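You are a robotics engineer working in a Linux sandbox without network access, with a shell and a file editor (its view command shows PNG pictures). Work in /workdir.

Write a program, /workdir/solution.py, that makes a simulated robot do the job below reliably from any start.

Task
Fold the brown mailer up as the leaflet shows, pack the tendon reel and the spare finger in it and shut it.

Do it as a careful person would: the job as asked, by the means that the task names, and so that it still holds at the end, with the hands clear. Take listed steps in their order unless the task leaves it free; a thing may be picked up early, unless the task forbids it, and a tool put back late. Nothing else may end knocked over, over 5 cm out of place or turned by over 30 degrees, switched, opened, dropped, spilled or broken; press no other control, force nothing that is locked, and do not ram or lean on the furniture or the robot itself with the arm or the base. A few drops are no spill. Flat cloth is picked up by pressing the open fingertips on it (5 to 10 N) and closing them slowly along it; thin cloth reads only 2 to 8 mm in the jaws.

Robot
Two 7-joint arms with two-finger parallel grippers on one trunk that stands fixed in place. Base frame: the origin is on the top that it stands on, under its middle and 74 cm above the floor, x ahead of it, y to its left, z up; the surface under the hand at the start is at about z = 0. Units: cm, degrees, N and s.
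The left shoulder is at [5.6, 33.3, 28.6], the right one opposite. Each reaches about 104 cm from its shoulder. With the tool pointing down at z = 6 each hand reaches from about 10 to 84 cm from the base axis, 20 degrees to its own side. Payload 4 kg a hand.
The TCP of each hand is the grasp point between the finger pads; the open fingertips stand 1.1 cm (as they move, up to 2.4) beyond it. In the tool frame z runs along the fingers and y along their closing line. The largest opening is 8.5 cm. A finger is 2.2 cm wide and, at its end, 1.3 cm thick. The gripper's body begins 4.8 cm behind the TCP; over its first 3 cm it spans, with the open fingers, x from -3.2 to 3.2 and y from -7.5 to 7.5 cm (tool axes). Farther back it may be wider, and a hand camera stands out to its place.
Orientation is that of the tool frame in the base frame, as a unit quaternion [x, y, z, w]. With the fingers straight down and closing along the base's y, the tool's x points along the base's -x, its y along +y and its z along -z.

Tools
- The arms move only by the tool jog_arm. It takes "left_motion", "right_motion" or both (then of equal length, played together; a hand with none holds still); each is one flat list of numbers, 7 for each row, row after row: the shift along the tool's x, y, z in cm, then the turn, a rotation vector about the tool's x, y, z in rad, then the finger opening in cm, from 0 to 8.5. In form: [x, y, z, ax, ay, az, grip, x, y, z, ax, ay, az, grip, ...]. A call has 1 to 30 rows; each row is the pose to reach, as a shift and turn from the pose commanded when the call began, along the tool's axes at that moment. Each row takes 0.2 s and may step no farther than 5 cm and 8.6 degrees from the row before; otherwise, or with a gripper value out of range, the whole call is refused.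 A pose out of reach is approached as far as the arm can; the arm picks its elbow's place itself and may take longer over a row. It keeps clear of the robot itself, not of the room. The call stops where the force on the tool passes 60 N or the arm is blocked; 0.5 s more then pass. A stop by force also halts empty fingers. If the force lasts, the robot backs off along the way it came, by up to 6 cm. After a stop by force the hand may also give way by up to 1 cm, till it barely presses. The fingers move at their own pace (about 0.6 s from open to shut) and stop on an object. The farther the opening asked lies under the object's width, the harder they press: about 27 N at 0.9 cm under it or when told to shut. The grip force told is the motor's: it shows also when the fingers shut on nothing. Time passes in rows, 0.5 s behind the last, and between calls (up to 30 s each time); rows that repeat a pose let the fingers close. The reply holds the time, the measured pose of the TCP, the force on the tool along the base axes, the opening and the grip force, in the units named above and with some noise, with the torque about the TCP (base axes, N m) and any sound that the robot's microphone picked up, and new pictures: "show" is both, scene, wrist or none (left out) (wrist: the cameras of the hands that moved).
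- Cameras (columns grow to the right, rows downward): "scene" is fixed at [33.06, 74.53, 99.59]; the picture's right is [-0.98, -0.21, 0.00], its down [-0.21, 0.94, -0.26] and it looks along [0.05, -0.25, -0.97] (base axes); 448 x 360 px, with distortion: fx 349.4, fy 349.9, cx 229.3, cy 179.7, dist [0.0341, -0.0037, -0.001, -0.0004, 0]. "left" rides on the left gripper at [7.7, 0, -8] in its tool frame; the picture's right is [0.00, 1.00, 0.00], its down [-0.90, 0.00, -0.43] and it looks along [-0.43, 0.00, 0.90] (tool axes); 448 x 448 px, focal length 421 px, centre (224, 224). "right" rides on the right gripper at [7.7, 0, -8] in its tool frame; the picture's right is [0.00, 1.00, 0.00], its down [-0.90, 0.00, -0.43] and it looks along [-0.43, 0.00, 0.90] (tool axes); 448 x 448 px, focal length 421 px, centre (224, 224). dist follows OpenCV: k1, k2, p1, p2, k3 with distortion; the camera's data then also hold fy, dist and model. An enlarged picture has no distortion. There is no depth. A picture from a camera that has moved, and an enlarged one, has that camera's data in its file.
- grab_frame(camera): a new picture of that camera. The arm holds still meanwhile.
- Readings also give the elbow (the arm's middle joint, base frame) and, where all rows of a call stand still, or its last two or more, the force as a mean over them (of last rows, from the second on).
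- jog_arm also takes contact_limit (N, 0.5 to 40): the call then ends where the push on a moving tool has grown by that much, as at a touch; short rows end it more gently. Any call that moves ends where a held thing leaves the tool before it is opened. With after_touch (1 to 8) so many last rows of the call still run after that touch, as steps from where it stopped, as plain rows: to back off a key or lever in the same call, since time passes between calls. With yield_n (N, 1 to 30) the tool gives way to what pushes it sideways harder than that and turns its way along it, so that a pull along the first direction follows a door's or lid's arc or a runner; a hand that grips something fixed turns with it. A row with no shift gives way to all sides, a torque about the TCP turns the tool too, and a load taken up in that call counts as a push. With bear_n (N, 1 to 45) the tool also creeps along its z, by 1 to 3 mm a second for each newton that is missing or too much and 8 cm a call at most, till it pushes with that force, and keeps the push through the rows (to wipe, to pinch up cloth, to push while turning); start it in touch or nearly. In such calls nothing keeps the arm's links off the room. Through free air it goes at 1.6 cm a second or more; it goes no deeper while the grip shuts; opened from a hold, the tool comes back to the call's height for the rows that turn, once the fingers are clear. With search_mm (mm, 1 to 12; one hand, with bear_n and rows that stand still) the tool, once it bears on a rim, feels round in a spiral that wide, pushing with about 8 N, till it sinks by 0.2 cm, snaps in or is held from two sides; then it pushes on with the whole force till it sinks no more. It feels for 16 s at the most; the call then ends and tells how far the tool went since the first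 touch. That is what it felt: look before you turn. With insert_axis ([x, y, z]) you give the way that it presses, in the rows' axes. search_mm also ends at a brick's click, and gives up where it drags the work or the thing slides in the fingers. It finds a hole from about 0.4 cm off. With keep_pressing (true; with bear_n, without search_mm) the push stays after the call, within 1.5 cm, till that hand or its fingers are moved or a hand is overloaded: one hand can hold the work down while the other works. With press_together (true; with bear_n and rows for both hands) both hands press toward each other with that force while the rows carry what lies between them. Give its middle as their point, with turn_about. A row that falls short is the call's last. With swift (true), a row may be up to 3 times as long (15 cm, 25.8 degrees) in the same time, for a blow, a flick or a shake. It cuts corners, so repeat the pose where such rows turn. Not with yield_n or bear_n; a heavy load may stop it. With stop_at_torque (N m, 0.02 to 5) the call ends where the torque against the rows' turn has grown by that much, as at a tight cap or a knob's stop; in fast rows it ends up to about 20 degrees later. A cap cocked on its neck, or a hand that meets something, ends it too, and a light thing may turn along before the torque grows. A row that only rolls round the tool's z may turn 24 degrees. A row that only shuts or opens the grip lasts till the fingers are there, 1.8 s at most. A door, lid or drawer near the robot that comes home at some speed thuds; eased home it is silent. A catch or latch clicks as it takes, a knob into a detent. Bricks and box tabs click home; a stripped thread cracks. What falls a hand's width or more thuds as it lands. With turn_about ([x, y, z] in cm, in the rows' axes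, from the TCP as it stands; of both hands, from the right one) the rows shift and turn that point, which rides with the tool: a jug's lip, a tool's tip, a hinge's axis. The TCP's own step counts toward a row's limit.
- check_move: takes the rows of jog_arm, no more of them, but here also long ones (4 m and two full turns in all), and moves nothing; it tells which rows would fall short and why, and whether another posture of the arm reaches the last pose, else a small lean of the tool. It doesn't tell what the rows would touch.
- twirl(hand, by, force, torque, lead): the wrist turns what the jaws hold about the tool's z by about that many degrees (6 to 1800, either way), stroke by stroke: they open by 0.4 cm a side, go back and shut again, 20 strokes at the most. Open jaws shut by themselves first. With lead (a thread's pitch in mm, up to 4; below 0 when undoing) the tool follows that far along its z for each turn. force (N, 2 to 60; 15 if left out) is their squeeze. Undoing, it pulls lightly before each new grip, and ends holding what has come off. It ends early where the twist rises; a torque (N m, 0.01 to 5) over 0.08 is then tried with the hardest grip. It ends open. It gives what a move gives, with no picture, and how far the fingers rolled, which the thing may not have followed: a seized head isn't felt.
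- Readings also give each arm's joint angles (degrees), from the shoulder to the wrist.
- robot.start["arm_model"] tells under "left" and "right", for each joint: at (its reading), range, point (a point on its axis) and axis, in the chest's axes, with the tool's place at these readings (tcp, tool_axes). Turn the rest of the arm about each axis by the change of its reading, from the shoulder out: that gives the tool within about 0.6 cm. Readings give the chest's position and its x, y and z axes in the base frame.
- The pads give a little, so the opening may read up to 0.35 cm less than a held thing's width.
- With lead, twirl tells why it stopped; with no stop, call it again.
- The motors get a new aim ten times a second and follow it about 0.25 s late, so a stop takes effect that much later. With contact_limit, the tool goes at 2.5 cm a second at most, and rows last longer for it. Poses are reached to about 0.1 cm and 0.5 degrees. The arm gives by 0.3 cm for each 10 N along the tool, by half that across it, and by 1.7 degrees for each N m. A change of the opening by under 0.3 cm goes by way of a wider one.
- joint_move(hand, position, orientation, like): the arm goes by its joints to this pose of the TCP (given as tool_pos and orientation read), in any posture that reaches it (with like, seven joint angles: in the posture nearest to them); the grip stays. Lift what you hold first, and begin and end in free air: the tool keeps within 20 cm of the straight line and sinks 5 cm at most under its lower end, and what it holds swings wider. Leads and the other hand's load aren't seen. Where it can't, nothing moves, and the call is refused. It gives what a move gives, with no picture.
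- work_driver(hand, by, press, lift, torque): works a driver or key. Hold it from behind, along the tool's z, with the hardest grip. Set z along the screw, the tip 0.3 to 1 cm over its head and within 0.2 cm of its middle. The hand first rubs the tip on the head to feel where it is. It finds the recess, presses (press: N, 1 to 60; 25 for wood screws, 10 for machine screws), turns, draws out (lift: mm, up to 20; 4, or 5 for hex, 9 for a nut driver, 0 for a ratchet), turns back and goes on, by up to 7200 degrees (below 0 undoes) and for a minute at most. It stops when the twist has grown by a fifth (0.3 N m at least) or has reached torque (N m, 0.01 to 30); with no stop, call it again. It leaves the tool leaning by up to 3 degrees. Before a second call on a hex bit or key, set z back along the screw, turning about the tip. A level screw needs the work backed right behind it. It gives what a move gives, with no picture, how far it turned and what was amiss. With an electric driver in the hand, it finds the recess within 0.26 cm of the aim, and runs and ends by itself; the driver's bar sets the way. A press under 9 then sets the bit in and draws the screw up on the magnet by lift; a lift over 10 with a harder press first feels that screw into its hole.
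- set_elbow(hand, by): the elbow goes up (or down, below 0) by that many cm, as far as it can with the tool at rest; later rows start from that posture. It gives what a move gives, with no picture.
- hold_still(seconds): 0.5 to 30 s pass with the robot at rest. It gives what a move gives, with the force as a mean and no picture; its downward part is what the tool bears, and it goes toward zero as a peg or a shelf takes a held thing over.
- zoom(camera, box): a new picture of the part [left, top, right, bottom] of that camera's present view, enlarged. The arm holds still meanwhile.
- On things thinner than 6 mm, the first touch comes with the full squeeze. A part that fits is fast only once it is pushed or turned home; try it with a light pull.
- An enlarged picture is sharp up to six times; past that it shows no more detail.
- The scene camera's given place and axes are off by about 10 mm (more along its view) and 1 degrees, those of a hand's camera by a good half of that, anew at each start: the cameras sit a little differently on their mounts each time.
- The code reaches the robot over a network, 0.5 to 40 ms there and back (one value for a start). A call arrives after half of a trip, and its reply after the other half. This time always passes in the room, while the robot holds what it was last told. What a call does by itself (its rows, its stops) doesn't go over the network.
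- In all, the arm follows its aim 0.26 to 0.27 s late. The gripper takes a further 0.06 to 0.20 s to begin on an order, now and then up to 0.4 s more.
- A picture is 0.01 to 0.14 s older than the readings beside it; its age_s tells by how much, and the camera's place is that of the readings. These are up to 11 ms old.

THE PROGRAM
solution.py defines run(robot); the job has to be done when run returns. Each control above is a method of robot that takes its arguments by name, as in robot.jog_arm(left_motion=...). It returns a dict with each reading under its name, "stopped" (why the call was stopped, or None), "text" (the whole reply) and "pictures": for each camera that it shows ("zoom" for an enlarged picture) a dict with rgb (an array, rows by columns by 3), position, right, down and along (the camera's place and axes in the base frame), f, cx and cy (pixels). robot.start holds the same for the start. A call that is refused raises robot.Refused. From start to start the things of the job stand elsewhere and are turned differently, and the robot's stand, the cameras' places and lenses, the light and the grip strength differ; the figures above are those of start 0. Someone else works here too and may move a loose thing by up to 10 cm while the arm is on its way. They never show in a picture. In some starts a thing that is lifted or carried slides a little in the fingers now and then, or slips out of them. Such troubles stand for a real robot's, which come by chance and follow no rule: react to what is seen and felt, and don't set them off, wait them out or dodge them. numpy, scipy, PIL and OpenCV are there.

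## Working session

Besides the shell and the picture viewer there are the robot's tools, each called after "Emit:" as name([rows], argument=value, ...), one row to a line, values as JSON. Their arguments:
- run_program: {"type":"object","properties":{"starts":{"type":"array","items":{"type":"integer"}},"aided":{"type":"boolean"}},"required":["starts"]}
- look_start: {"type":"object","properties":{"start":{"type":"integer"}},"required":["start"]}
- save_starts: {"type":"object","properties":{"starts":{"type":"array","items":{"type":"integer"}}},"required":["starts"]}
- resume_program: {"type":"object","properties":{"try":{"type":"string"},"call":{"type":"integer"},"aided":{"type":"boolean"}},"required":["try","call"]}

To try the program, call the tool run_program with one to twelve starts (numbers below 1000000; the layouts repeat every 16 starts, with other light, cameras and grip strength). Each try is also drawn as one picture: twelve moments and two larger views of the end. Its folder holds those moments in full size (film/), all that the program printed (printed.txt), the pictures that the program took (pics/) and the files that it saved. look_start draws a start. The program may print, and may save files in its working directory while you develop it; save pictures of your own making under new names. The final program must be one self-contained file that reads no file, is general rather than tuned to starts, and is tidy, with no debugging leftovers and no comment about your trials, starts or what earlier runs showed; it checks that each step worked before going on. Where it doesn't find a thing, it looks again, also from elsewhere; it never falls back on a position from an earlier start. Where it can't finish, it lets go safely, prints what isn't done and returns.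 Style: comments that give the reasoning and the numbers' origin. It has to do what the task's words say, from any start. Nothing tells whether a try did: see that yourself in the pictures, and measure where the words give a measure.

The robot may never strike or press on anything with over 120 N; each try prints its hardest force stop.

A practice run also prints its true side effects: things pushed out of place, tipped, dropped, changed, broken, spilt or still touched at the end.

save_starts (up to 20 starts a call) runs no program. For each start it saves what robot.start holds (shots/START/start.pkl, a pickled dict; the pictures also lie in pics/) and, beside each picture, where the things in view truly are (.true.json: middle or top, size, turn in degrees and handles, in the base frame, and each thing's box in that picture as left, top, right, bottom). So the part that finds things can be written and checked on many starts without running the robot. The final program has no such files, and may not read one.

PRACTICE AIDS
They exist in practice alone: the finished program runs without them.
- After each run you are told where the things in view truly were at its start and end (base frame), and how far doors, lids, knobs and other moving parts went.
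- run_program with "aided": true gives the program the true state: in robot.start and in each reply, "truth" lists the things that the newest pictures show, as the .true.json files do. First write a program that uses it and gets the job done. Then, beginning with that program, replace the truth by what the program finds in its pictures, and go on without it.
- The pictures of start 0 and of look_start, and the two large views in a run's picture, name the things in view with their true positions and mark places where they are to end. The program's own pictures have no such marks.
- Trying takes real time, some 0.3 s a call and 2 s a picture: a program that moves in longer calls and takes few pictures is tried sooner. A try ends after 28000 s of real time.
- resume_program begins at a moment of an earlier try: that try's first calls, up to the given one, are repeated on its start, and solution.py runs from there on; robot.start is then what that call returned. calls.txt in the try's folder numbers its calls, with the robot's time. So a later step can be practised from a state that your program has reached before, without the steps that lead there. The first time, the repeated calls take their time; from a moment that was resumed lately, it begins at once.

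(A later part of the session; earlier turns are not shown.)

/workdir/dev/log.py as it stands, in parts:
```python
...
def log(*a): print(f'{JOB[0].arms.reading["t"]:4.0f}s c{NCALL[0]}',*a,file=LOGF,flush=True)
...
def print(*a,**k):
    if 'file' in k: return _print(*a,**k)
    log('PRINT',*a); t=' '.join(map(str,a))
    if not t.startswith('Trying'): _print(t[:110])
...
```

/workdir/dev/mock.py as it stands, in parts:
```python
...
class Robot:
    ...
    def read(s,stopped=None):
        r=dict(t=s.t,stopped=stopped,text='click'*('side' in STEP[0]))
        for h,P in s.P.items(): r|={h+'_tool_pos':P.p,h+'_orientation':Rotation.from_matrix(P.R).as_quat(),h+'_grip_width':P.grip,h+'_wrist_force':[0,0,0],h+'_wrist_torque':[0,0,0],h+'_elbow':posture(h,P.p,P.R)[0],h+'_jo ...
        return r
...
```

```bash
cd /workdir; grep -v "no route" runs/082_start118/log.txt | awk '$1+0>=700 && $1+0<=1090' | cut -c1-260 | head -n 90
```

```text
 708s c342   find25 prior [0. 0. 0.] err [0. 0. 0.] 0.94/0.05 b=0 fw=90 bw=85 lid=-41 lbe=88 rbe=78 lfe=85 rfe=86 
 728s c353   find26 prior [0. 0. 0.] err [0. 0. 0.] 0.98/0.05 b=0 fw=90 bw=86 lid=-43 lbe=89 rbe=77 lfe=83 rfe=83 
 728s c353 == 7 raise the right side [1531s] [34.  37.6 65. ]
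 732s c355   bend left m 2.1 axis [ 0.3 -0.   1. ] cam [ 0. -1. -0.] tip [17.4  2.4 -0.8]
 756s c368   find27 prior [0. 0. 0.] err [0. 0. 0.] 0.97/0.06 b=0 fw=90 bw=84 lid=-43 lbe=89 rbe=79 lfe=82 rfe=85 row=41 rwt=18 riw=11 
 756s c368 == 8 roll in and lock the right side [1617s] [33.9 37.6 65.1]
 765s c374   glance28 prior [0. 0. 0.] fit [0. 0. 0.] 0.92/0.07 free 0.93 
 771s c376   hold right pinch [-5.6 -5.1  3.4] lean 15 g 0.21
 771s c376   bend left m 0.9 axis [-0. -0.  1.] cam [ 0. -1.  0.] tip [18.4  0.   7.7]
 788s c380    heard ['heard: click']
 795s c385   find29 prior [0. 0. 0.] err [0. 0. 0.] 0.97/0.05 b=0 fw=91 bw=83 lid=-42 lbe=88 rbe=90 lfe=82 rfe=90 row=90 rwt=90 riw=90 
 816s c402   find30 prior [0. 0. 0.] err [0. 0. 0.] 0.95/0.06 b=0 fw=92 bw=83 lid=-42 lbe=89 rbe=90 lfe=85 rfe=90 row=90 rwt=90 riw=90 
 816s c402 == 9 raise the left side [1775s] [33.6 37.5 64.7]
 837s c410   glance31 prior [0. 0. 0.] fit [0. 0. 0.] 0.89/0.04 free 0.78 
 843s c412   hold left pinch [ 2.7 -5.1  3.3] lean 30 g 0.26
 843s c412   bend right m 1.5 axis [-0.3 -0.2  0.9] cam [ 0.1 -1.  -0.2] tip [-17.5  -1.2  -0.6]
 865s c422   find32 prior [0. 0. 0.] err [0. 0. 0.] 0.98/0.05 b=0 fw=91 bw=82 lid=-42 lbe=86 rbe=90 lfe=84 rfe=90 row=90 rwt=90 riw=90 low=44 lwt=15 liw=10 
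 865s c422 == 10 roll in and lock the left side [1879s] [33.6 37.9 64.6]
 870s c423   bend right m 1.2 axis [-0. -0.  1.] cam [ 0. -1.  0.] tip [-18.4  -0.    7.7]
 907s c434   find33 prior [0. 0. 0.] err [0. 0. 0.] 0.97/0.07 b=0 fw=91 bw=83 lid=-43 lbe=90 rbe=90 lfe=90 rfe=90 row=90 rwt=90 riw=90 low=53 lwt=71 liw=12 
 907s c434   NOT DONE
 907s c434 PRINT Trying again to roll in and lock the left side: it did not stay.
 916s c436   bend right m 1.2 axis [-0.5 -0.4  0.8] cam [ 0.2 -0.9 -0.3] tip [-8.7  2.6  5.7]
 948s c447   find34 prior [0. 0. 0.] err [0. 0. 0.] 0.92/0.07 b=0 fw=91 bw=83 lid=-42 lbe=90 rbe=90 lfe=91 rfe=90 row=90 rwt=90 riw=90 low=53 lwt=74 liw=14 
 948s c447   NOT DONE
 948s c447 PRINT Trying again to roll in and lock the left side: it did not stay.
 958s c449   bend right m 1.2 axis [-0.5 -0.4  0.8] cam [ 0.2 -0.9 -0.3] tip [-8.7  1.4  5.7]
 995s c461   find35 prior [0. 0. 0.] err [0. 0. 0.] 0.96/0.07 b=0 fw=90 bw=83 lid=-42 lbe=90 rbe=90 lfe=90 rfe=90 row=90 rwt=90 riw=90 low=53 lwt=71 liw=11 
 995s c461   NOT DONE
 995s c461 PRINT Trying again to roll in and lock the left side: it did not stay.
1005s c463   bend right m 1.2 axis [-0.5 -0.4  0.8] cam [ 0.2 -0.9 -0.3] tip [-8.7  0.2  5.7]
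1038s c475   find36 prior [0. 0. 0.] err [0. 0. 0.] 0.93/0.07 b=0 fw=90 bw=83 lid=-41 lbe=90 rbe=90 lfe=90 rfe=90 row=90 rwt=90 riw=90 low=51 lwt=83 liw=15 
1038s c475   NOT DONE
1038s c475 PRINT Trying again to roll in and lock the left side: it did not stay.
1046s c476    elbow right 6.8 from furniture, 12.3 off
1049s c479   bend right m 1.2 axis [-0.4 -0.6  0.7] cam [ 0.3 -0.8 -0.5] tip [-9.   2.7  5.8]
1084s c491   find37 prior [0. 0. 0.] err [0. 0. 0.] 0.97/0.07 b=0 fw=90 bw=83 lid=-41 lbe=90 rbe=90 lfe=90 rfe=90 row=90 rwt=90 riw=90 low=53 lwt=72 liw=12 
1084s c491   NOT DONE
1084s c491 PRINT Trying again to roll in and lock the left side: it did not stay.
```

```bash
cd /workdir; cat runs/082_start123/log.txt | awk '($1+0>=90 && $1+0<=260) || ($1+0>=930 && $1+0<=1115)' | cut -c1-200 | uniq -f2 | head -n 90; sed -n 272,372p src/g_job.py
```

```text
  97s c63   flap slipped
 125s c76    stop: stopped in row 5 (left hand): the held thing left the tool; the commanded pose is now the measured one
 141s c86   find2 prior [0. 0. 0.] err [0. 0. 0.] 0.98/0.05 b=0 fw=72 
 141s c86 == 1 raise the back wall [288s] [ 24.6  33.1 -63.7]
 157s c87   set aside spare finger
 157s c87   TROUBLE no hand can get at the spare finger
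 176s c92   find3 prior [0. 0. 0.] err [0. 0. 0.] 0.99/0.06 b=0 fw=72 bw=-0 lid=-0 
 176s c92   NOT DONE
 176s c92 PRINT Trying again to raise the back wall: no hand can get at the spare finger.
 185s c94   item spare finger [ 47.14  53.72 -48.84] 1.00 [0. 0. 0.]
 187s c96   item tendon reel [29.85 56.25  0.  ] 0.97 [0. 0. 0.]
 187s c96   slide 1.0 [ 24.63  33.16 -63.69] [ 25.63  32.16 -63.69]
 193s c100   glance4 prior [0. 0. 0.] fit [0. 0. 0.] 1.00/0.08 free 1.00 
 200s c102   hold right pinch [ 5.5 -5.1  3.4] lean 0 g 0.23
 212s c110   find5 prior [0. 0. 0.] err [0. 0. 0.] 0.99/0.05 bw=1 
 227s c120   glance6 prior [0. 0. 0.] fit [0. 0. 0.] 0.83/0.09 free 0.84 
 235s c125   hold right flap [17.6  0.   0.3] lean 20 g 7.04
 235s c125   bend left m 0.7 axis [ 0.2 -0.2  1. ] cam [0.  1.  0.2] tip [ 3.1 27.7  0.4]
 935s c402   glance34 prior [0. 0. 0.] fit [0. 0. 0.] 0.94/0.06 free 0.96 
 942s c404   touch True z 2.66 of 2.62 [-0.6 -1.  -0.4] [-0.2  1.   1.3]
 948s c409   item tendon reel [27.87 18.93  0.  ] 0.91 [0. 0. 0.]
 948s c409 == 12 pack the spare finger [2101s] [26.8 16.9  9.4]
1007s c412   set aside spare finger
1007s c412   TROUBLE no hand can get at the spare finger
1033s c418   find35 prior [0. 0. 0.] err [0. 0. 0.] 0.93/0.04 bw=87 
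1037s c420   item spare finger [ 47.11  53.65 -48.82] 1.00 [0. 0. 0.]
1037s c420   NOT DONE
1037s c420 PRINT Trying again to pack the spare finger: no hand can get at the spare finger.
1075s c422   set aside spare finger
1075s c422   TROUBLE no hand can get at the spare finger
1108s c429   find36 prior [0. 0. 0.] err [0. 0. 0.] 0.94/0.04 bw=86 
1112s c431   item spare finger [ 47.03  53.73 -48.85] 1.00 [0. 0. 0.]
1112s c431   NOT DONE
1112s c431 PRINT Trying again to pack the spare finger: no hand can get at the spare finger.
# ---------------------------------------------------------------------------- packing

class Packing(Bending):
    def __init__(self, robot):
        super().__init__(robot)
        self.carried = None               # (item, hand, the pose that it was picked up in)
        self.left_at = None               # where an item last left the jaws
        self.packed = []

    def squeeze_room(self, hand, poses):
        """The hand's balls are 0.7 cm too fat round the fingers; its plug stands 1 cm out of them at a counter's height."""
        balls = arm_balls(hand, *poses)[0]
        return np.minimum(comfort(self.room, hand, poses, -0.7), self.room.arm_gap(balls, grid=self.room.furniture) - 1)

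    def picks(self, item, hand, strokes, card_dots):
        """For each stroke, the best pose to pick an item up in and its margin."""
        sites, found = self.lying[item] + np.outer(item.yaws, Z), []
        self.mind(set(self.lying) - {item})
        for *_, pose in strokes:
            grips = np.full(len(sites), min(pose.grip + 3.2, OPEN))
            poses = placed(sites, Pose(pose.p - (*item.place, OVER_FLOOR), pose.R, grips))
            margin = np.min([self.squeeze_room(hand, poses._replace(p=poses.p + Z * up)) for up in (0, 4, 9)], 0)
            margin[self.has_failed_at(poses, 1.5)] = -1
            goal, merit = polar(hand, placed(self.site, pose))[5], np.full(len(sites), -99.)
            for k in np.nonzero(margin > 0)[0]:
                above = [picked(poses, k)._replace(p=poses.p[k] + Z * up) for up in (0, 3, 6, 9)]
                margin[k] = min(margin[k], *(2 * hand_gap(pose, card_dots) - 0.8 for pose in above))
                merit[k] = (min(margin[k], 2.5) - abs(polar(hand, above[0])[5] - goal) / 200
                            + 3 * (margin[k] > 0 and self.arms.is_near(hand, above[-1])))
            found.append((picked(poses, merit.argmax()), margin[merit.argmax()]))
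        self.mind(self.lying)
        return found

    def is_holding(self, item, hand):
        return abs(self.arms.pose(hand).grip - item.size[1]) < 0.65

    def pick(self, item, hand, stroke):
        """Look once more from just above, since the item may have been moved; then take it and lift it."""
        arms = self.arms
        for _ in range(5):
            before, [(pose, margin)] = self.lying[item], self.picks(item, hand, [stroke], self.card_dots())
            if margin < 0 or not self.travel(hand, pose._replace(p=pose.p + Z * 9), then=[pose]):
                raise Trouble(f'the {hand} hand cannot get at the {item.name}')
            site, match = find_item([self.view(hand)], item, self.room.table, before)
            self.note(item, site) if match > 0.7 else self.locate(item)
            [(pose, margin)] = self.picks(item, hand, [stroke], self.card_dots())
            if margin > 0 and arms.is_near(hand, pose._replace(p=pose.p + Z * 9)):
                break
        else:
            raise Trouble(f'the {item.name} keeps being moved')
        arms.move(hand, shifted([pose], Z * 9))
        if arms.move(hand, [pose], contact_limit=4):
            self.failed_at.append(pose)
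            raise Trouble(f'the hand met something on its way down to the {item.name}')
        arms.grip(hand, item.size[1] - SQUEEZE)
        if not self.is_holding(item, hand):
            raise Trouble(f'the jaws missed the {item.name}')
        half = np.array(item.size) / 2
        balls = to_world(self.lying[item], np.linspace(half[1] - half[0], half[0] - half[1], 5)[:, None] * X + half[2] * Z)
        arms.loads[hand] = np.column_stack([(balls - pose.p) @ pose.R, np.full(5, half[1] + 0.4)])
        self.carried = item, hand, arms.aim[hand]
        self.note(item, None)
        if arms.shift(hand, Z * 4, stride=1) or not self.is_holding(item, hand):
            raise Trouble(f'the {item.name} slipped out')

    def set_down(self, pose):
        """Lower what is carried to a pose, then on until it or the hand touches, and let go."""
        arms, (item, hand, _) = self.arms, self.carried
        touched = arms.move(hand, [pose._replace(grip=item.size[1] - SQUEEZE)], contact_limit=4)
        if touched and arms.pose(hand).p[2] > pose.p[2] + 1.2:
            arms.shift(hand, Z * 3)
            raise Trouble(f'the {item.name} met something on its way down')
        if not self.is_holding(item, hand):
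            raise Trouble(f'the {item.name} slipped out')
        arms.touch(hand, Z * (pose.p[2] - OVER_FLOOR - 0.2 - arms.pose(hand).p[2]), 1.5)
        arms.loads, self.carried, self.left_at = {}, None, arms.pose(hand).p
        arms.shift(hand, Z * 0.1)
        arms.grip(hand, item.size[1] + 0.8)
        arms.shift(hand, Z * 10, stride=2)

    def nudge(self, item):
        """With the shut fingers, push an item that the jaws cannot get round 4 cm further into the open."""
        site, dots, options = self.lying[item], self.card_dots(), []
        card = to_world(self.site, np.concatenate([on_panel(name, DOTS[name], self.seen) for name in PANELS]))
        self.mind(set(self.lying) - {item})
        for hand, yaw, camera, lean in itertools.product(HANDS, item.yaws, range(0, 360, 30), (0, 10, 20, 40)):
            way = rot(Z, site[2] + yaw) @ Y
            R, end = leaned(upright(site[2] + yaw + camera), way, lean), site * [1, 1, 0] + way * 4
            path = [Pose(end - way * (item.size[1] / 2 + behind) + Z * height - R[:, 2] * tip_z(0), R, 0)
                    for behind, height in ((6.5, 9), (6.5, 0.9), (PAD_X, 0.9), (2, 9))]
            margin = min(self.squeeze_room(hand, stacked(path)).min(), *(hand_gap(pose, dots) for pose in path))
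            openness = min(self.room.gap(end[None] + Z * 8)[0], self.room.table.depth(end) + 2.5,
                           norm((card - end)[:, :2]).min())
            options += [(openness + min(margin, 1), hand, path, end)] * int(margin > 0.3)
        self.mind(self.lying)
        for _, hand, path, end in sorted(options, key=lambda option: -option[0])[:3]:
            if self.travel(hand, path[0], then=path):
                if not self.arms.move(hand, [path[1]], contact_limit=6):
                    self.arms.move(hand, [path[2]], contact_limit=6)
                self.arms.move(hand, path[3:], stride=2)
                return self.locate(item, end + site * Z)
```

View /workdir/runs/082_start123/film.png

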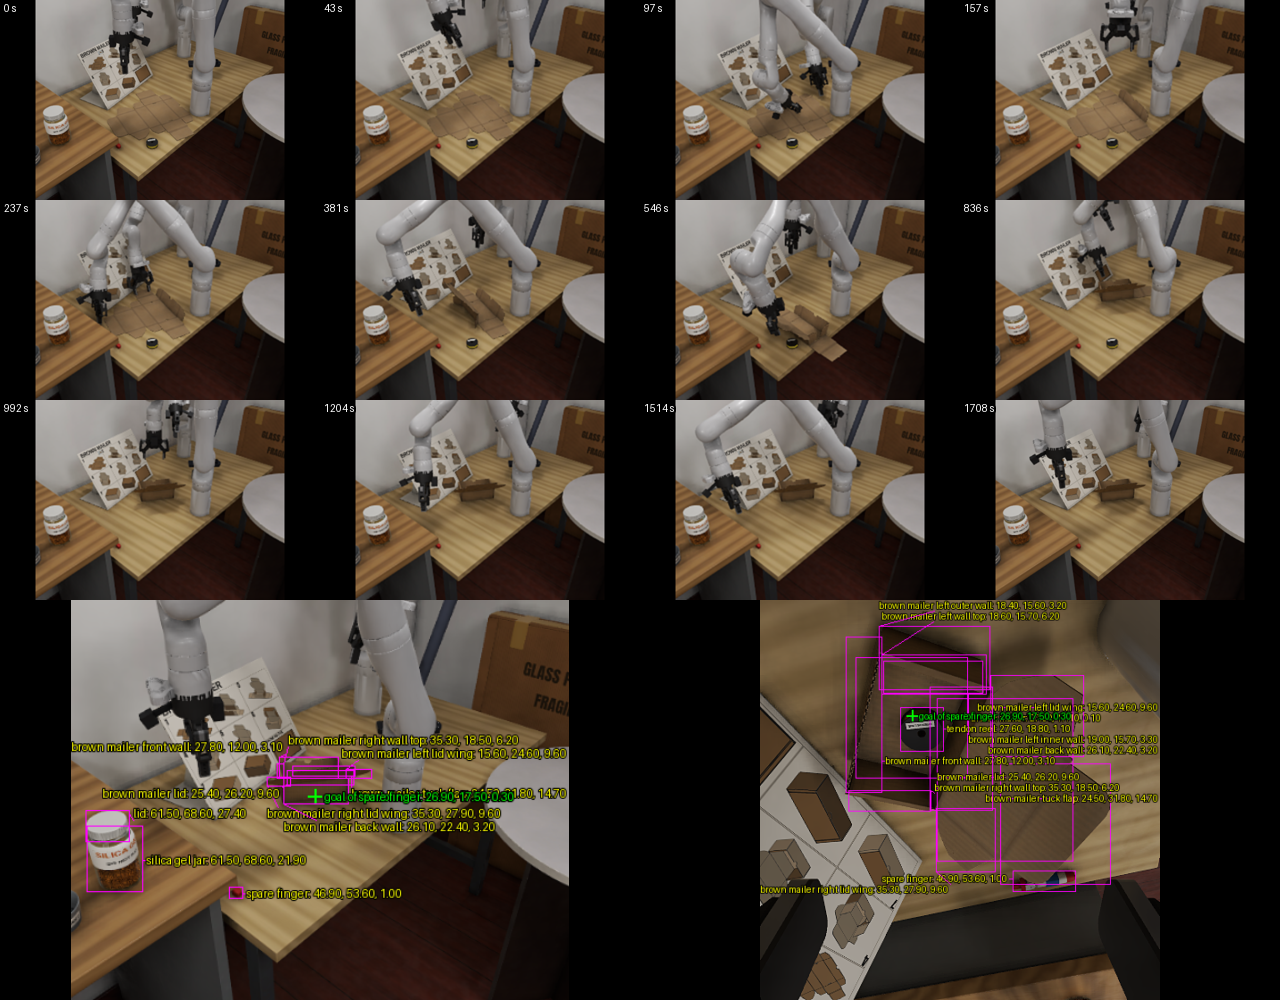

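View /workdir/runs/082_start118/film.png

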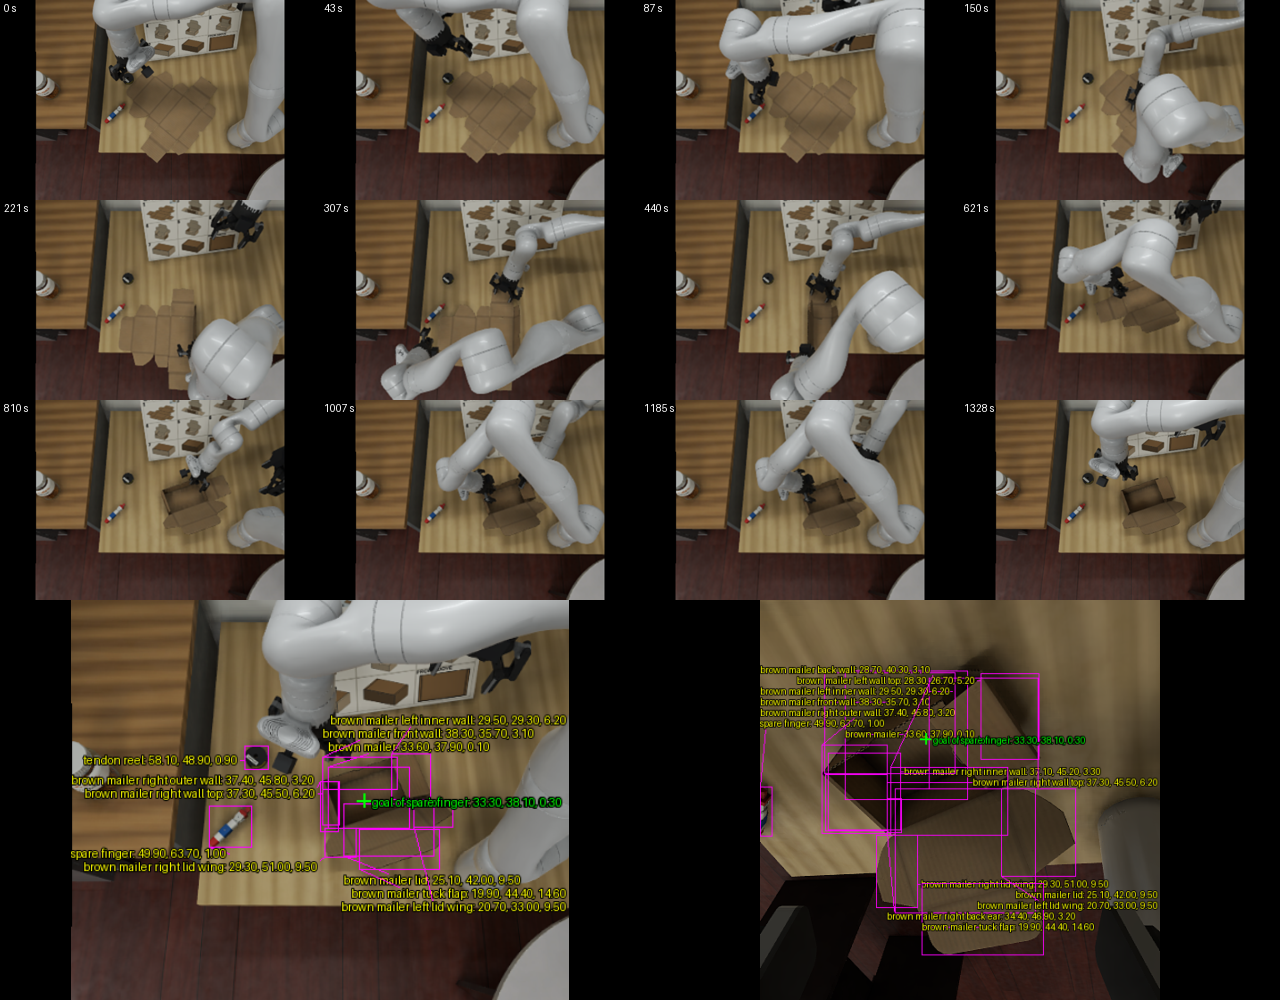

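```bash
cd /workdir; sed -n 196,335p src/c_plan.py; ls runs/082_start124/ runs/082_start118 | tr '\n' ' '
```

```text
            if min(balls_gap(one, ARM_RADII, other[links], LINK_RADII).min(),
                   balls_gap(one[:, links], LINK_RADII, other, ARM_RADII).min()) < 2.5:
                continue
        yield Plan(margin, worker, i, step.strokes[i], step.holds[j])


class Slides:
    """All the sites that the card can be slid to without brushing anything, and the ways there."""
    CELL, TURN = 1.0, 5

    def __init__(self, room, site, folds, tight=False):
        self.room, reach = room, 47 if tight else 32
        rim = np.concatenate([on_panel(name, along_outline(panel.outline, 3), folds) for name, panel in PANELS.items()])
        self.rim = thinned(rim, 1.5)
        steps = np.arange(-reach, reach + 1) * self.CELL
        # A flat blank can only be drawn along under the fingertips, which does not turn it.
        turns = np.arange(0, 360, self.TURN) if 'front wall' in folds else [0]
        self.sites = site + np.stack(np.meshgrid(steps, steps, turns, indexing='ij'), -1)
        self.start, self.pinched = np.array(site, float), 'front wall' in folds
        dots, unheld = raised_dots(folds), raised_dots(folds, set(PANELS) - {'front wall'})
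        self.holds = [hold for hold in HOLDS if hold.kind in (('pinch',) if self.pinched else ('base', 'flap'))
                      and min(hand_gap(hold.pose._replace(grip=hold.hover.grip), dots, slice(2, None)),
                              hand_gap(hold.pose, unheld), hand_gap(hold.hover, dots)) > 0.4]
        # A flat flap fits under an arm's column, but is only taken there if it starts there or room is tight.
        # Under the trunk it only goes if it starts there.
        flat = self.rim[:, 2] < 0.5
        under_trunk, under_own = (flat.any() and self.clearance(self.start, grid, self.rim[flat]) < 0.15
                                  for grid in (room.trunk, room.own))
        parts = ((room.around, self.rim), (room.beyond, self.rim[self.rim[:, 2] < 3]), (room.own, self.rim[~flat]),
                 (room.trunk if tight or under_own else room.own, self.rim[flat & ~(under_trunk & tight)]))
        self.tests = [(grid, rim, self.clearance(self.start, grid, rim) - 0.15) for grid, rim in parts if len(rim)]
        free = np.stack([self.is_clear(layer) for layer in np.moveaxis(self.sites, 2, 0)], -1)
        regions = ndimage.label(np.tile(free, 3), np.ones((3, 3, 3)))[0]      # three times round, as yaws wrap
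        free = (regions == regions[reach, reach, len(turns)]).reshape(*free.shape[:2], 3, -1).any(2) & free
        free[free] = in_batches(self.can_hold, self.sites[free], 8000)
        index = np.arange(free.size, dtype='i4').reshape(free.shape)
        links = []
        for move in itertools.product((-1, 0, 1), repeat=3):
            if move > (0, 0, 0) and abs(move[2]) < len(turns):
                neighbour = np.roll(index, move, (0, 1, 2))
                both = free & free.flat[neighbour]
                both[[0, -1]] = both[:, [0, -1]] = False
                cost = norm(np.multiply(move, (self.CELL, self.CELL, self.TURN * 0.2)))
                links.append((index[both], neighbour[both], np.full(both.sum(), cost, 'f4')))
        a, b, cost = map(np.concatenate, zip(*links))
        self.cost, self.previous = dijkstra(sparse.csr_matrix((cost, (a, b)), shape=(free.size,) * 2), False,
                                            index[reach, reach, 0], return_predecessors=True)
        self.coarse = (index[2::3, 2::3, ::2] if len(turns) > 1 else index[::2, ::2]).ravel()
        self.sites = self.sites.reshape(-1, 3)

    def clearance(self, sites, grid=None, rim=None):
        rim = self.rim if rim is None else rim
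        return in_batches(lambda part: self.room.gap(to_world(part[:, None], rim), grid).min(-1), np.reshape(sites, (-1, 3)))

    def is_clear(self, sites):
        """A card that starts close to something may take a while to get clear."""
        corners = to_world(sites[..., None, :], np.pad(PANELS['base'].outline, ((0, 0), (0, 1))))
        support = self.room.table.depth(corners)
        away = norm((sites - self.start)[..., :2]) + abs(wrap((sites - self.start)[..., 2])) * 0.2
        free = (support.mean(-1) > 4) | (away < 6)
        for grid, rim, at_start in self.tests:
            free[free] = self.clearance(sites[free], grid, rim) > np.minimum(at_start + 0.08 * away[free], 1.2)
        return free

    def hold_margin(self, hand, hold, sites):
        poses = placed(sites, hold.pose._replace(grip=np.full(len(sites), hold.pose.grip)))
        support = 9 if self.pinched else self.room.table.depth(poses.p + poses.R[..., 2] * 2) - 4.5
        return np.minimum(comfort(self.room, hand, poses), support)

    def can_hold(self, sites):
        found = site_distance(sites, self.start) < 0.1
        for hold, hand in itertools.product(sorted(self.holds, key=lambda hold: hold.pose.R[2, 2]), HANDS):
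            if not found.all():
                found[~found] = self.hold_margin(hand, hold, sites[~found]) > 0.8
        return found

    def route(self, goal):
        """Sites along the way to one of self.sites, with the grid's stairs cut off."""
        cells = [goal]
        while self.previous[cells[-1]] >= 0:
            cells.append(self.previous[cells[-1]])
        sites = self.sites[cells[::-1]]
        sites[:, 2] = np.unwrap(sites[:, 2], period=360)
        route, k = [sites[0]], 0
        while k < len(sites) - 1:
            for j in range(len(sites) - 1, k, -1):
                line = np.linspace(sites[k], sites[j], j - k + 1)[1:]
                if j == k + 1 or (self.is_clear(line).all() and self.can_hold(line).all()):
                    break
            route += list(np.linspace(sites[k], sites[j], 3 * (j - k) + 1)[1:])
            k = j
        return np.array(route)


def site_distance(a, b):
    """Five degrees count as much as a centimetre."""
    change = np.subtract(a, b)
    return np.hypot(norm(change[..., :2]), wrap(change[..., 2]) * 0.2)


def better_site(room, slides, steps, wanted, to_pick=()):
    """The index of the reachable site that suits the longest run of the coming steps, or None.

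    The box keeps a hand's width from the points `to_pick`, if it can.
    """
    cells = np.nonzero(np.isfinite(slides.cost))[0]
    cells = cells if len(cells) < 1500 else np.intersect1d(cells, slides.coarse)
    cells = cells[slides.clearance(slides.sites[cells]) > np.clip(slides.clearance(slides.start) - 0.15, 0.5, 1.2)]
    for site in steps[0].barred:
        cells = cells[site_distance(slides.sites[cells], site) > 7]
    for point in to_pick:
        roomy = in_batches(lambda part: norm((to_world(part[:, None], slides.rim) - point)[..., :2]).min(-1),
                           slides.sites[cells]) > 10
        cells = cells[roomy] if roomy.sum() > 50 else cells
    least, runs = np.full(len(cells), 2.), []
    for step in steps:
        least = np.minimum(least, best_margin(room, step, slides.sites[cells], wanted))
        cells, least = cells[least > wanted], least[least > wanted]
        if not len(cells):
            break
        inland = np.minimum(room.table.depth(slides.sites[cells] * [1, 1, 0]), 10)   # a slip should leave it on the table
        order = np.argsort(slides.cost[cells] * 0.02 - least - 0.08 * inland)
        runs.append(cells[order[:45:3]])
        cells, least = cells[order[:1500]], least[order[:1500]]
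    for count in range(len(runs), 0, -1):                         # so far the arms were looked at one by one
        for cell in runs[count - 1]:
            found = (next(plans(room, step, slides.sites[cell]), None) for step in steps[:count])
            if all(plan and plan.margin > wanted for plan in found):
                return cell
    return None


# ---------------------------------------------------------------------------- ways through free air

def polar(hand, pose):
    """A pose as heading and distance from the arm's column, height, lean (2) and roll.

    The roll is counted as the last joint counts it, so that straight lines in these numbers
    never run through that joint's end.
    """
runs/082_start118: calls.txt film film.png log.txt moves.pkl pics printed.txt rec.pkl solution.py state0.pkl state1.pkl state10.pkl state2.pkl state3.pkl state4.pkl state5.pkl state6.pkl state7.pkl state8.pkl state9.pkl  runs/082_start124/: calls.txt film film.png log.txt moves.pkl pics printed.txt rec.pkl solution.py state0.pkl 
```

```bash
cd /workdir; cat dev/st.py; cat > /tmp/a123.py <<'EOF'
import sys; sys.argv=['x','/workdir/runs/082_start123/state12.pkl']
exec(open('/workdir/dev/st.py').read())
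EOF
for s in 125 117 124 126 112 114 122 127 123 120 121 118; do echo "$s $(tail -n1 runs/082_start$s/log.txt | cut -c1-70) $(stat -c %y runs/082_start$s/log.txt | cut -c12-19)"; done; nproc
python - <<'EOF'
import glob,re
for f in sorted(glob.glob('/workdir/runs/0[78][0-9]_start*/log.txt')):
    if f.split('/')[3][:3] not in ('079','081','082'): continue
    L=open(f).read().split('\n'); st=None; bw={}; n={8:0,10:0}; last=None
    for l in L:
        m=re.search(r'== (\d+) ',l)
        if m: st=int(m[1]); bw[st]=last
        m=re.search(r' bw=(\d+)',l)
        if m: last=int(m[1])
        if 'Trying again to roll' in l and 'did not stay' in l and st in n: n[st]+=1
    print(f.split('/')[3],[bw.get(k) for k in (7,8,9,10,11)],n[8],n[10])
EOF
grep -n "SQUARE" src/*.py | head; sed -n 226,252p src/b_strokes.py; grep -n "def square_step" -A22 src/b_strokes.py
```

```text
# load a state file into a Job without a robot:  j,steps=load('runs/074_start43/state12.pkl')
import sys,glob,pickle,time
for f in sorted(glob.glob('/workdir/src/[a-g]_*.py')): exec(compile(open(f).read(),f,'exec'))
np.set_printoptions(precision=1,suppress=True,linewidth=200)
def load(path):
    D=pickle.load(open(path,'rb'))
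    class R: start=D['reading']
    j=Job(R); j.room=j.arms.room=Room(Table(*D['table']),D['leaflet']); j.room.set_floor(D.get('floor',pickle.load(open('/workdir/dev/floors.pkl','rb'))[int(path.split('start')[1].split('/')[0])%16])); j.site,j.folds,j.seen=D['site'],D['folds'],D['seen']
    for i in LOOKS: j.note(i,D['lying'].get(i.name))
    j.packed=[i for i in LOOKS if i not in j.lying]
    return j,leaflet_steps()[D['k']:]
125 1686s c680 end [3431s, cpu 303, 478 MB]  07:52:16
117 1257s c531 end [2546s, cpu 203, 481 MB]  07:36:56
124  373s c204 end [768s, cpu 95, 461 MB]  07:07:53
126 1414s c553 end [2977s, cpu 333, 468 MB]  07:45:17
112 1757s c714 end [3534s, cpu 278, 468 MB]  07:53:26
114 1107s c469 end [2627s, cpu 195, 343 MB]  07:38:54
122 1167s c476 end [2629s, cpu 241, 339 MB]  07:39:29
127 1210s c512 end [2718s, cpu 204, 456 MB]  07:40:58
123 1708s c526 end [3447s, cpu 784, 461 MB]  07:51:58
120 1149s c501 end [2618s, cpu 180, 471 MB]  07:39:21
121 1264s c548 end [2818s, cpu 197, 446 MB]  07:42:04
118 1328s c564 end [3017s, cpu 177, 471 MB]  07:44:48
2
079_start60 [None, None, None, None, None] 0 0
079_start61 [None, None, None, None, None] 0 0
079_start62 [81, 85, 88, 87, 85] 0 0
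079_start63 [78, 88, 85, 86, 86] 0 0
079_start64 [75, 86, 84, 84, 85] 1 0
079_start65 [73, 84, 86, 87, 87] 0 0
079_start66 [73, 85, 86, 86, 84] 1 0
079_start69 [None, None, None, None, None] 0 0
079_start70 [84, 88, 87, 88, 87] 0 0
079_start72 [94, 92, 92, 83, 91] 0 2
079_start73 [81, 87, 86, 85, 87] 0 0
079_start74 [88, 89, 88, 90, 90] 0 0
081_start100 [87, 85, 85, 86, 86] 1 1
081_start101 [73, 85, None, None, None] 10 0
081_start102 [72, 87, 86, 84, 85] 0 0
081_start103 [87, 86, 86, 86, 85] 0 0
081_start104 [80, 87, 87, 86, 86] 0 0
081_start105 [71, 86, 84, 84, 84] 0 1
081_start107 [87, 85, 84, 84, 84] 0 0
081_start108 [92, 90, 88, 92, 91] 0 0
081_start109 [None, None, None, None, None] 0 0
081_start110 [72, 86, 91, 92, 97] 1 0
081_start97 [87, 86, 86, 88, 86] 0 1
081_start99 [89, 90, 90, 90, 91] 0 0
082_start112 [76, 83, 88, 88, 86] 5 0
082_start114 [71, 87, 84, 85, 86] 0 0
082_start117 [85, 91, 89, 90, 91] 0 0
082_start118 [86, 84, 83, 82, None] 0 10
082_start120 [92, 92, 92, 92, 92] 0 2
082_start121 [87, 87, 88, 87, 86] 0 1
082_start122 [88, 87, 88, 89, 88] 0 1
082_start123 [86, 87, 85, 87, 87] 0 0
082_start124 [None, None, None, None, None] 0 0
082_start125 [88, 86, 85, 85, 86] 0 1
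082_start126 [80, 86, 90, 86, 84] 0 0
082_start127 [72, 86, 85, 85, 86] 0 0
src/b_strokes.py:483:         'square': lambda name: (f'set the {name} square', {name: SQUARE}),
src/b_strokes.py:492:SQUARE, NEARLY_SQUARE = 86, 82.5
src/g_job.py:596:        for least in (SQUARE if step.kind == 'side' or step.tried else NEARLY_SQUARE, NEARLY_SQUARE, NEARLY_SQUARE):
    easing = [at(angle, False) for angle in range(furthest - 14, rest - 20, -14)]
    return ([(behind._replace(p=behind.p + panel @ out * 3 + out + Z), folds), (behind, folds)]
            + [at(angle) for angle in [*range(start, 30, 7), *range(35, furthest, 11)] + [furthest] * 5]
            + easing + [(backed_off(easing[-1][0], 5), easing[-1][1])])


def square_stroke(folds, side, camera, lean):
    """Folding the back ears lays their wall back.  A fingertip on top of one draws it square again."""
    name, R = f'{side} back ear', leaned(upright(camera), X * SIGN[side], lean)

    def at(share, up=0.):
        now = {**folds, **{part: folds[part] + share * (angle - folds[part])
                           for part, angle in (('back wall', 93), (name, 95))}}
        corner = on_panel(name, (SIGN[side] * (EAR_X + 2.3), 10.9), now)
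        return Pose(corner - Y * 0.5 * share + Z * up - R[:, 2] * tip_z(0), R, 0), now

    path = [at(0, 4), at(0, 1)] + [at(share) for share in np.linspace(0, 1, 9)] + [at(1, 1.2)]
    return path + [(at(1, 4)[0], {**folds, 'back wall': 89, name: 88})]


SIDE_PARTS = ('outer wall', 'wall top', 'inner wall', 'front ear', 'back ear')


def side_folds(side, folds, raised, rolled):
    """The outer wall pushes the ears in as it rises.  Of the double crease, the first one yields first."""
    ears = {f'{side} {end} ear': max(folds[f'{side} {end} ear'], raised) for end in ('front', 'back')}
    inner = max(min(0.4 * rolled, 14), rolled - 90)
631:def square_step(folds):
632-    sides = [side for side in SIGN if folds.get(f'{side} outer wall', 0) < 10]   # the hand would knock a raised one down
633-    choices = itertools.product(sides or SIGN, range(0, 360, 45), (0, 12, 24))
634-    return Step('square', 'back wall', folds, [f'{side} back ear' for side in SIGN],
635-                lambda *choice: square_stroke(folds, *choice), choices, lambda hold: hold.kind == 'pinch')
636-
637-
638-def side_step(side, kind, folds):
639-    touched = [f'{side} {part}' for part in SIDE_PARTS]
640-    if folds.get(f'{side} outer wall', 0) > STANDS:
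641-        choices = itertools.product(range(0, 360, 90), (0, -15, 15, -30))
642-        return Step('seat', side, folds, touched, lambda *choice: seat_stroke(side, folds, *choice), choices, None)
643-    choices = itertools.product((-2.4, 2.4) if kind == 'side' else (-1.2, 0, 1.2), (-90, 90), (0, -12, 12, -24, -36))
644-    stroke = side_stroke if kind == 'side' else roll_stroke
645-    return Step(kind, side, folds, touched, lambda *choice: stroke(side, folds, *choice), choices,
646-                lambda hold: hold.kind == 'pinch')
647-
648-
649-def pack_step(item, folds):
650-    choices = itertools.product((item.camera, item.camera + 180), (0, -15, 15, -30, 30))
651-    return Step('pack', item, folds, ['front wall'], lambda *choice: pack_stroke(item, folds, *choice), choices, None)
652-
653-
```

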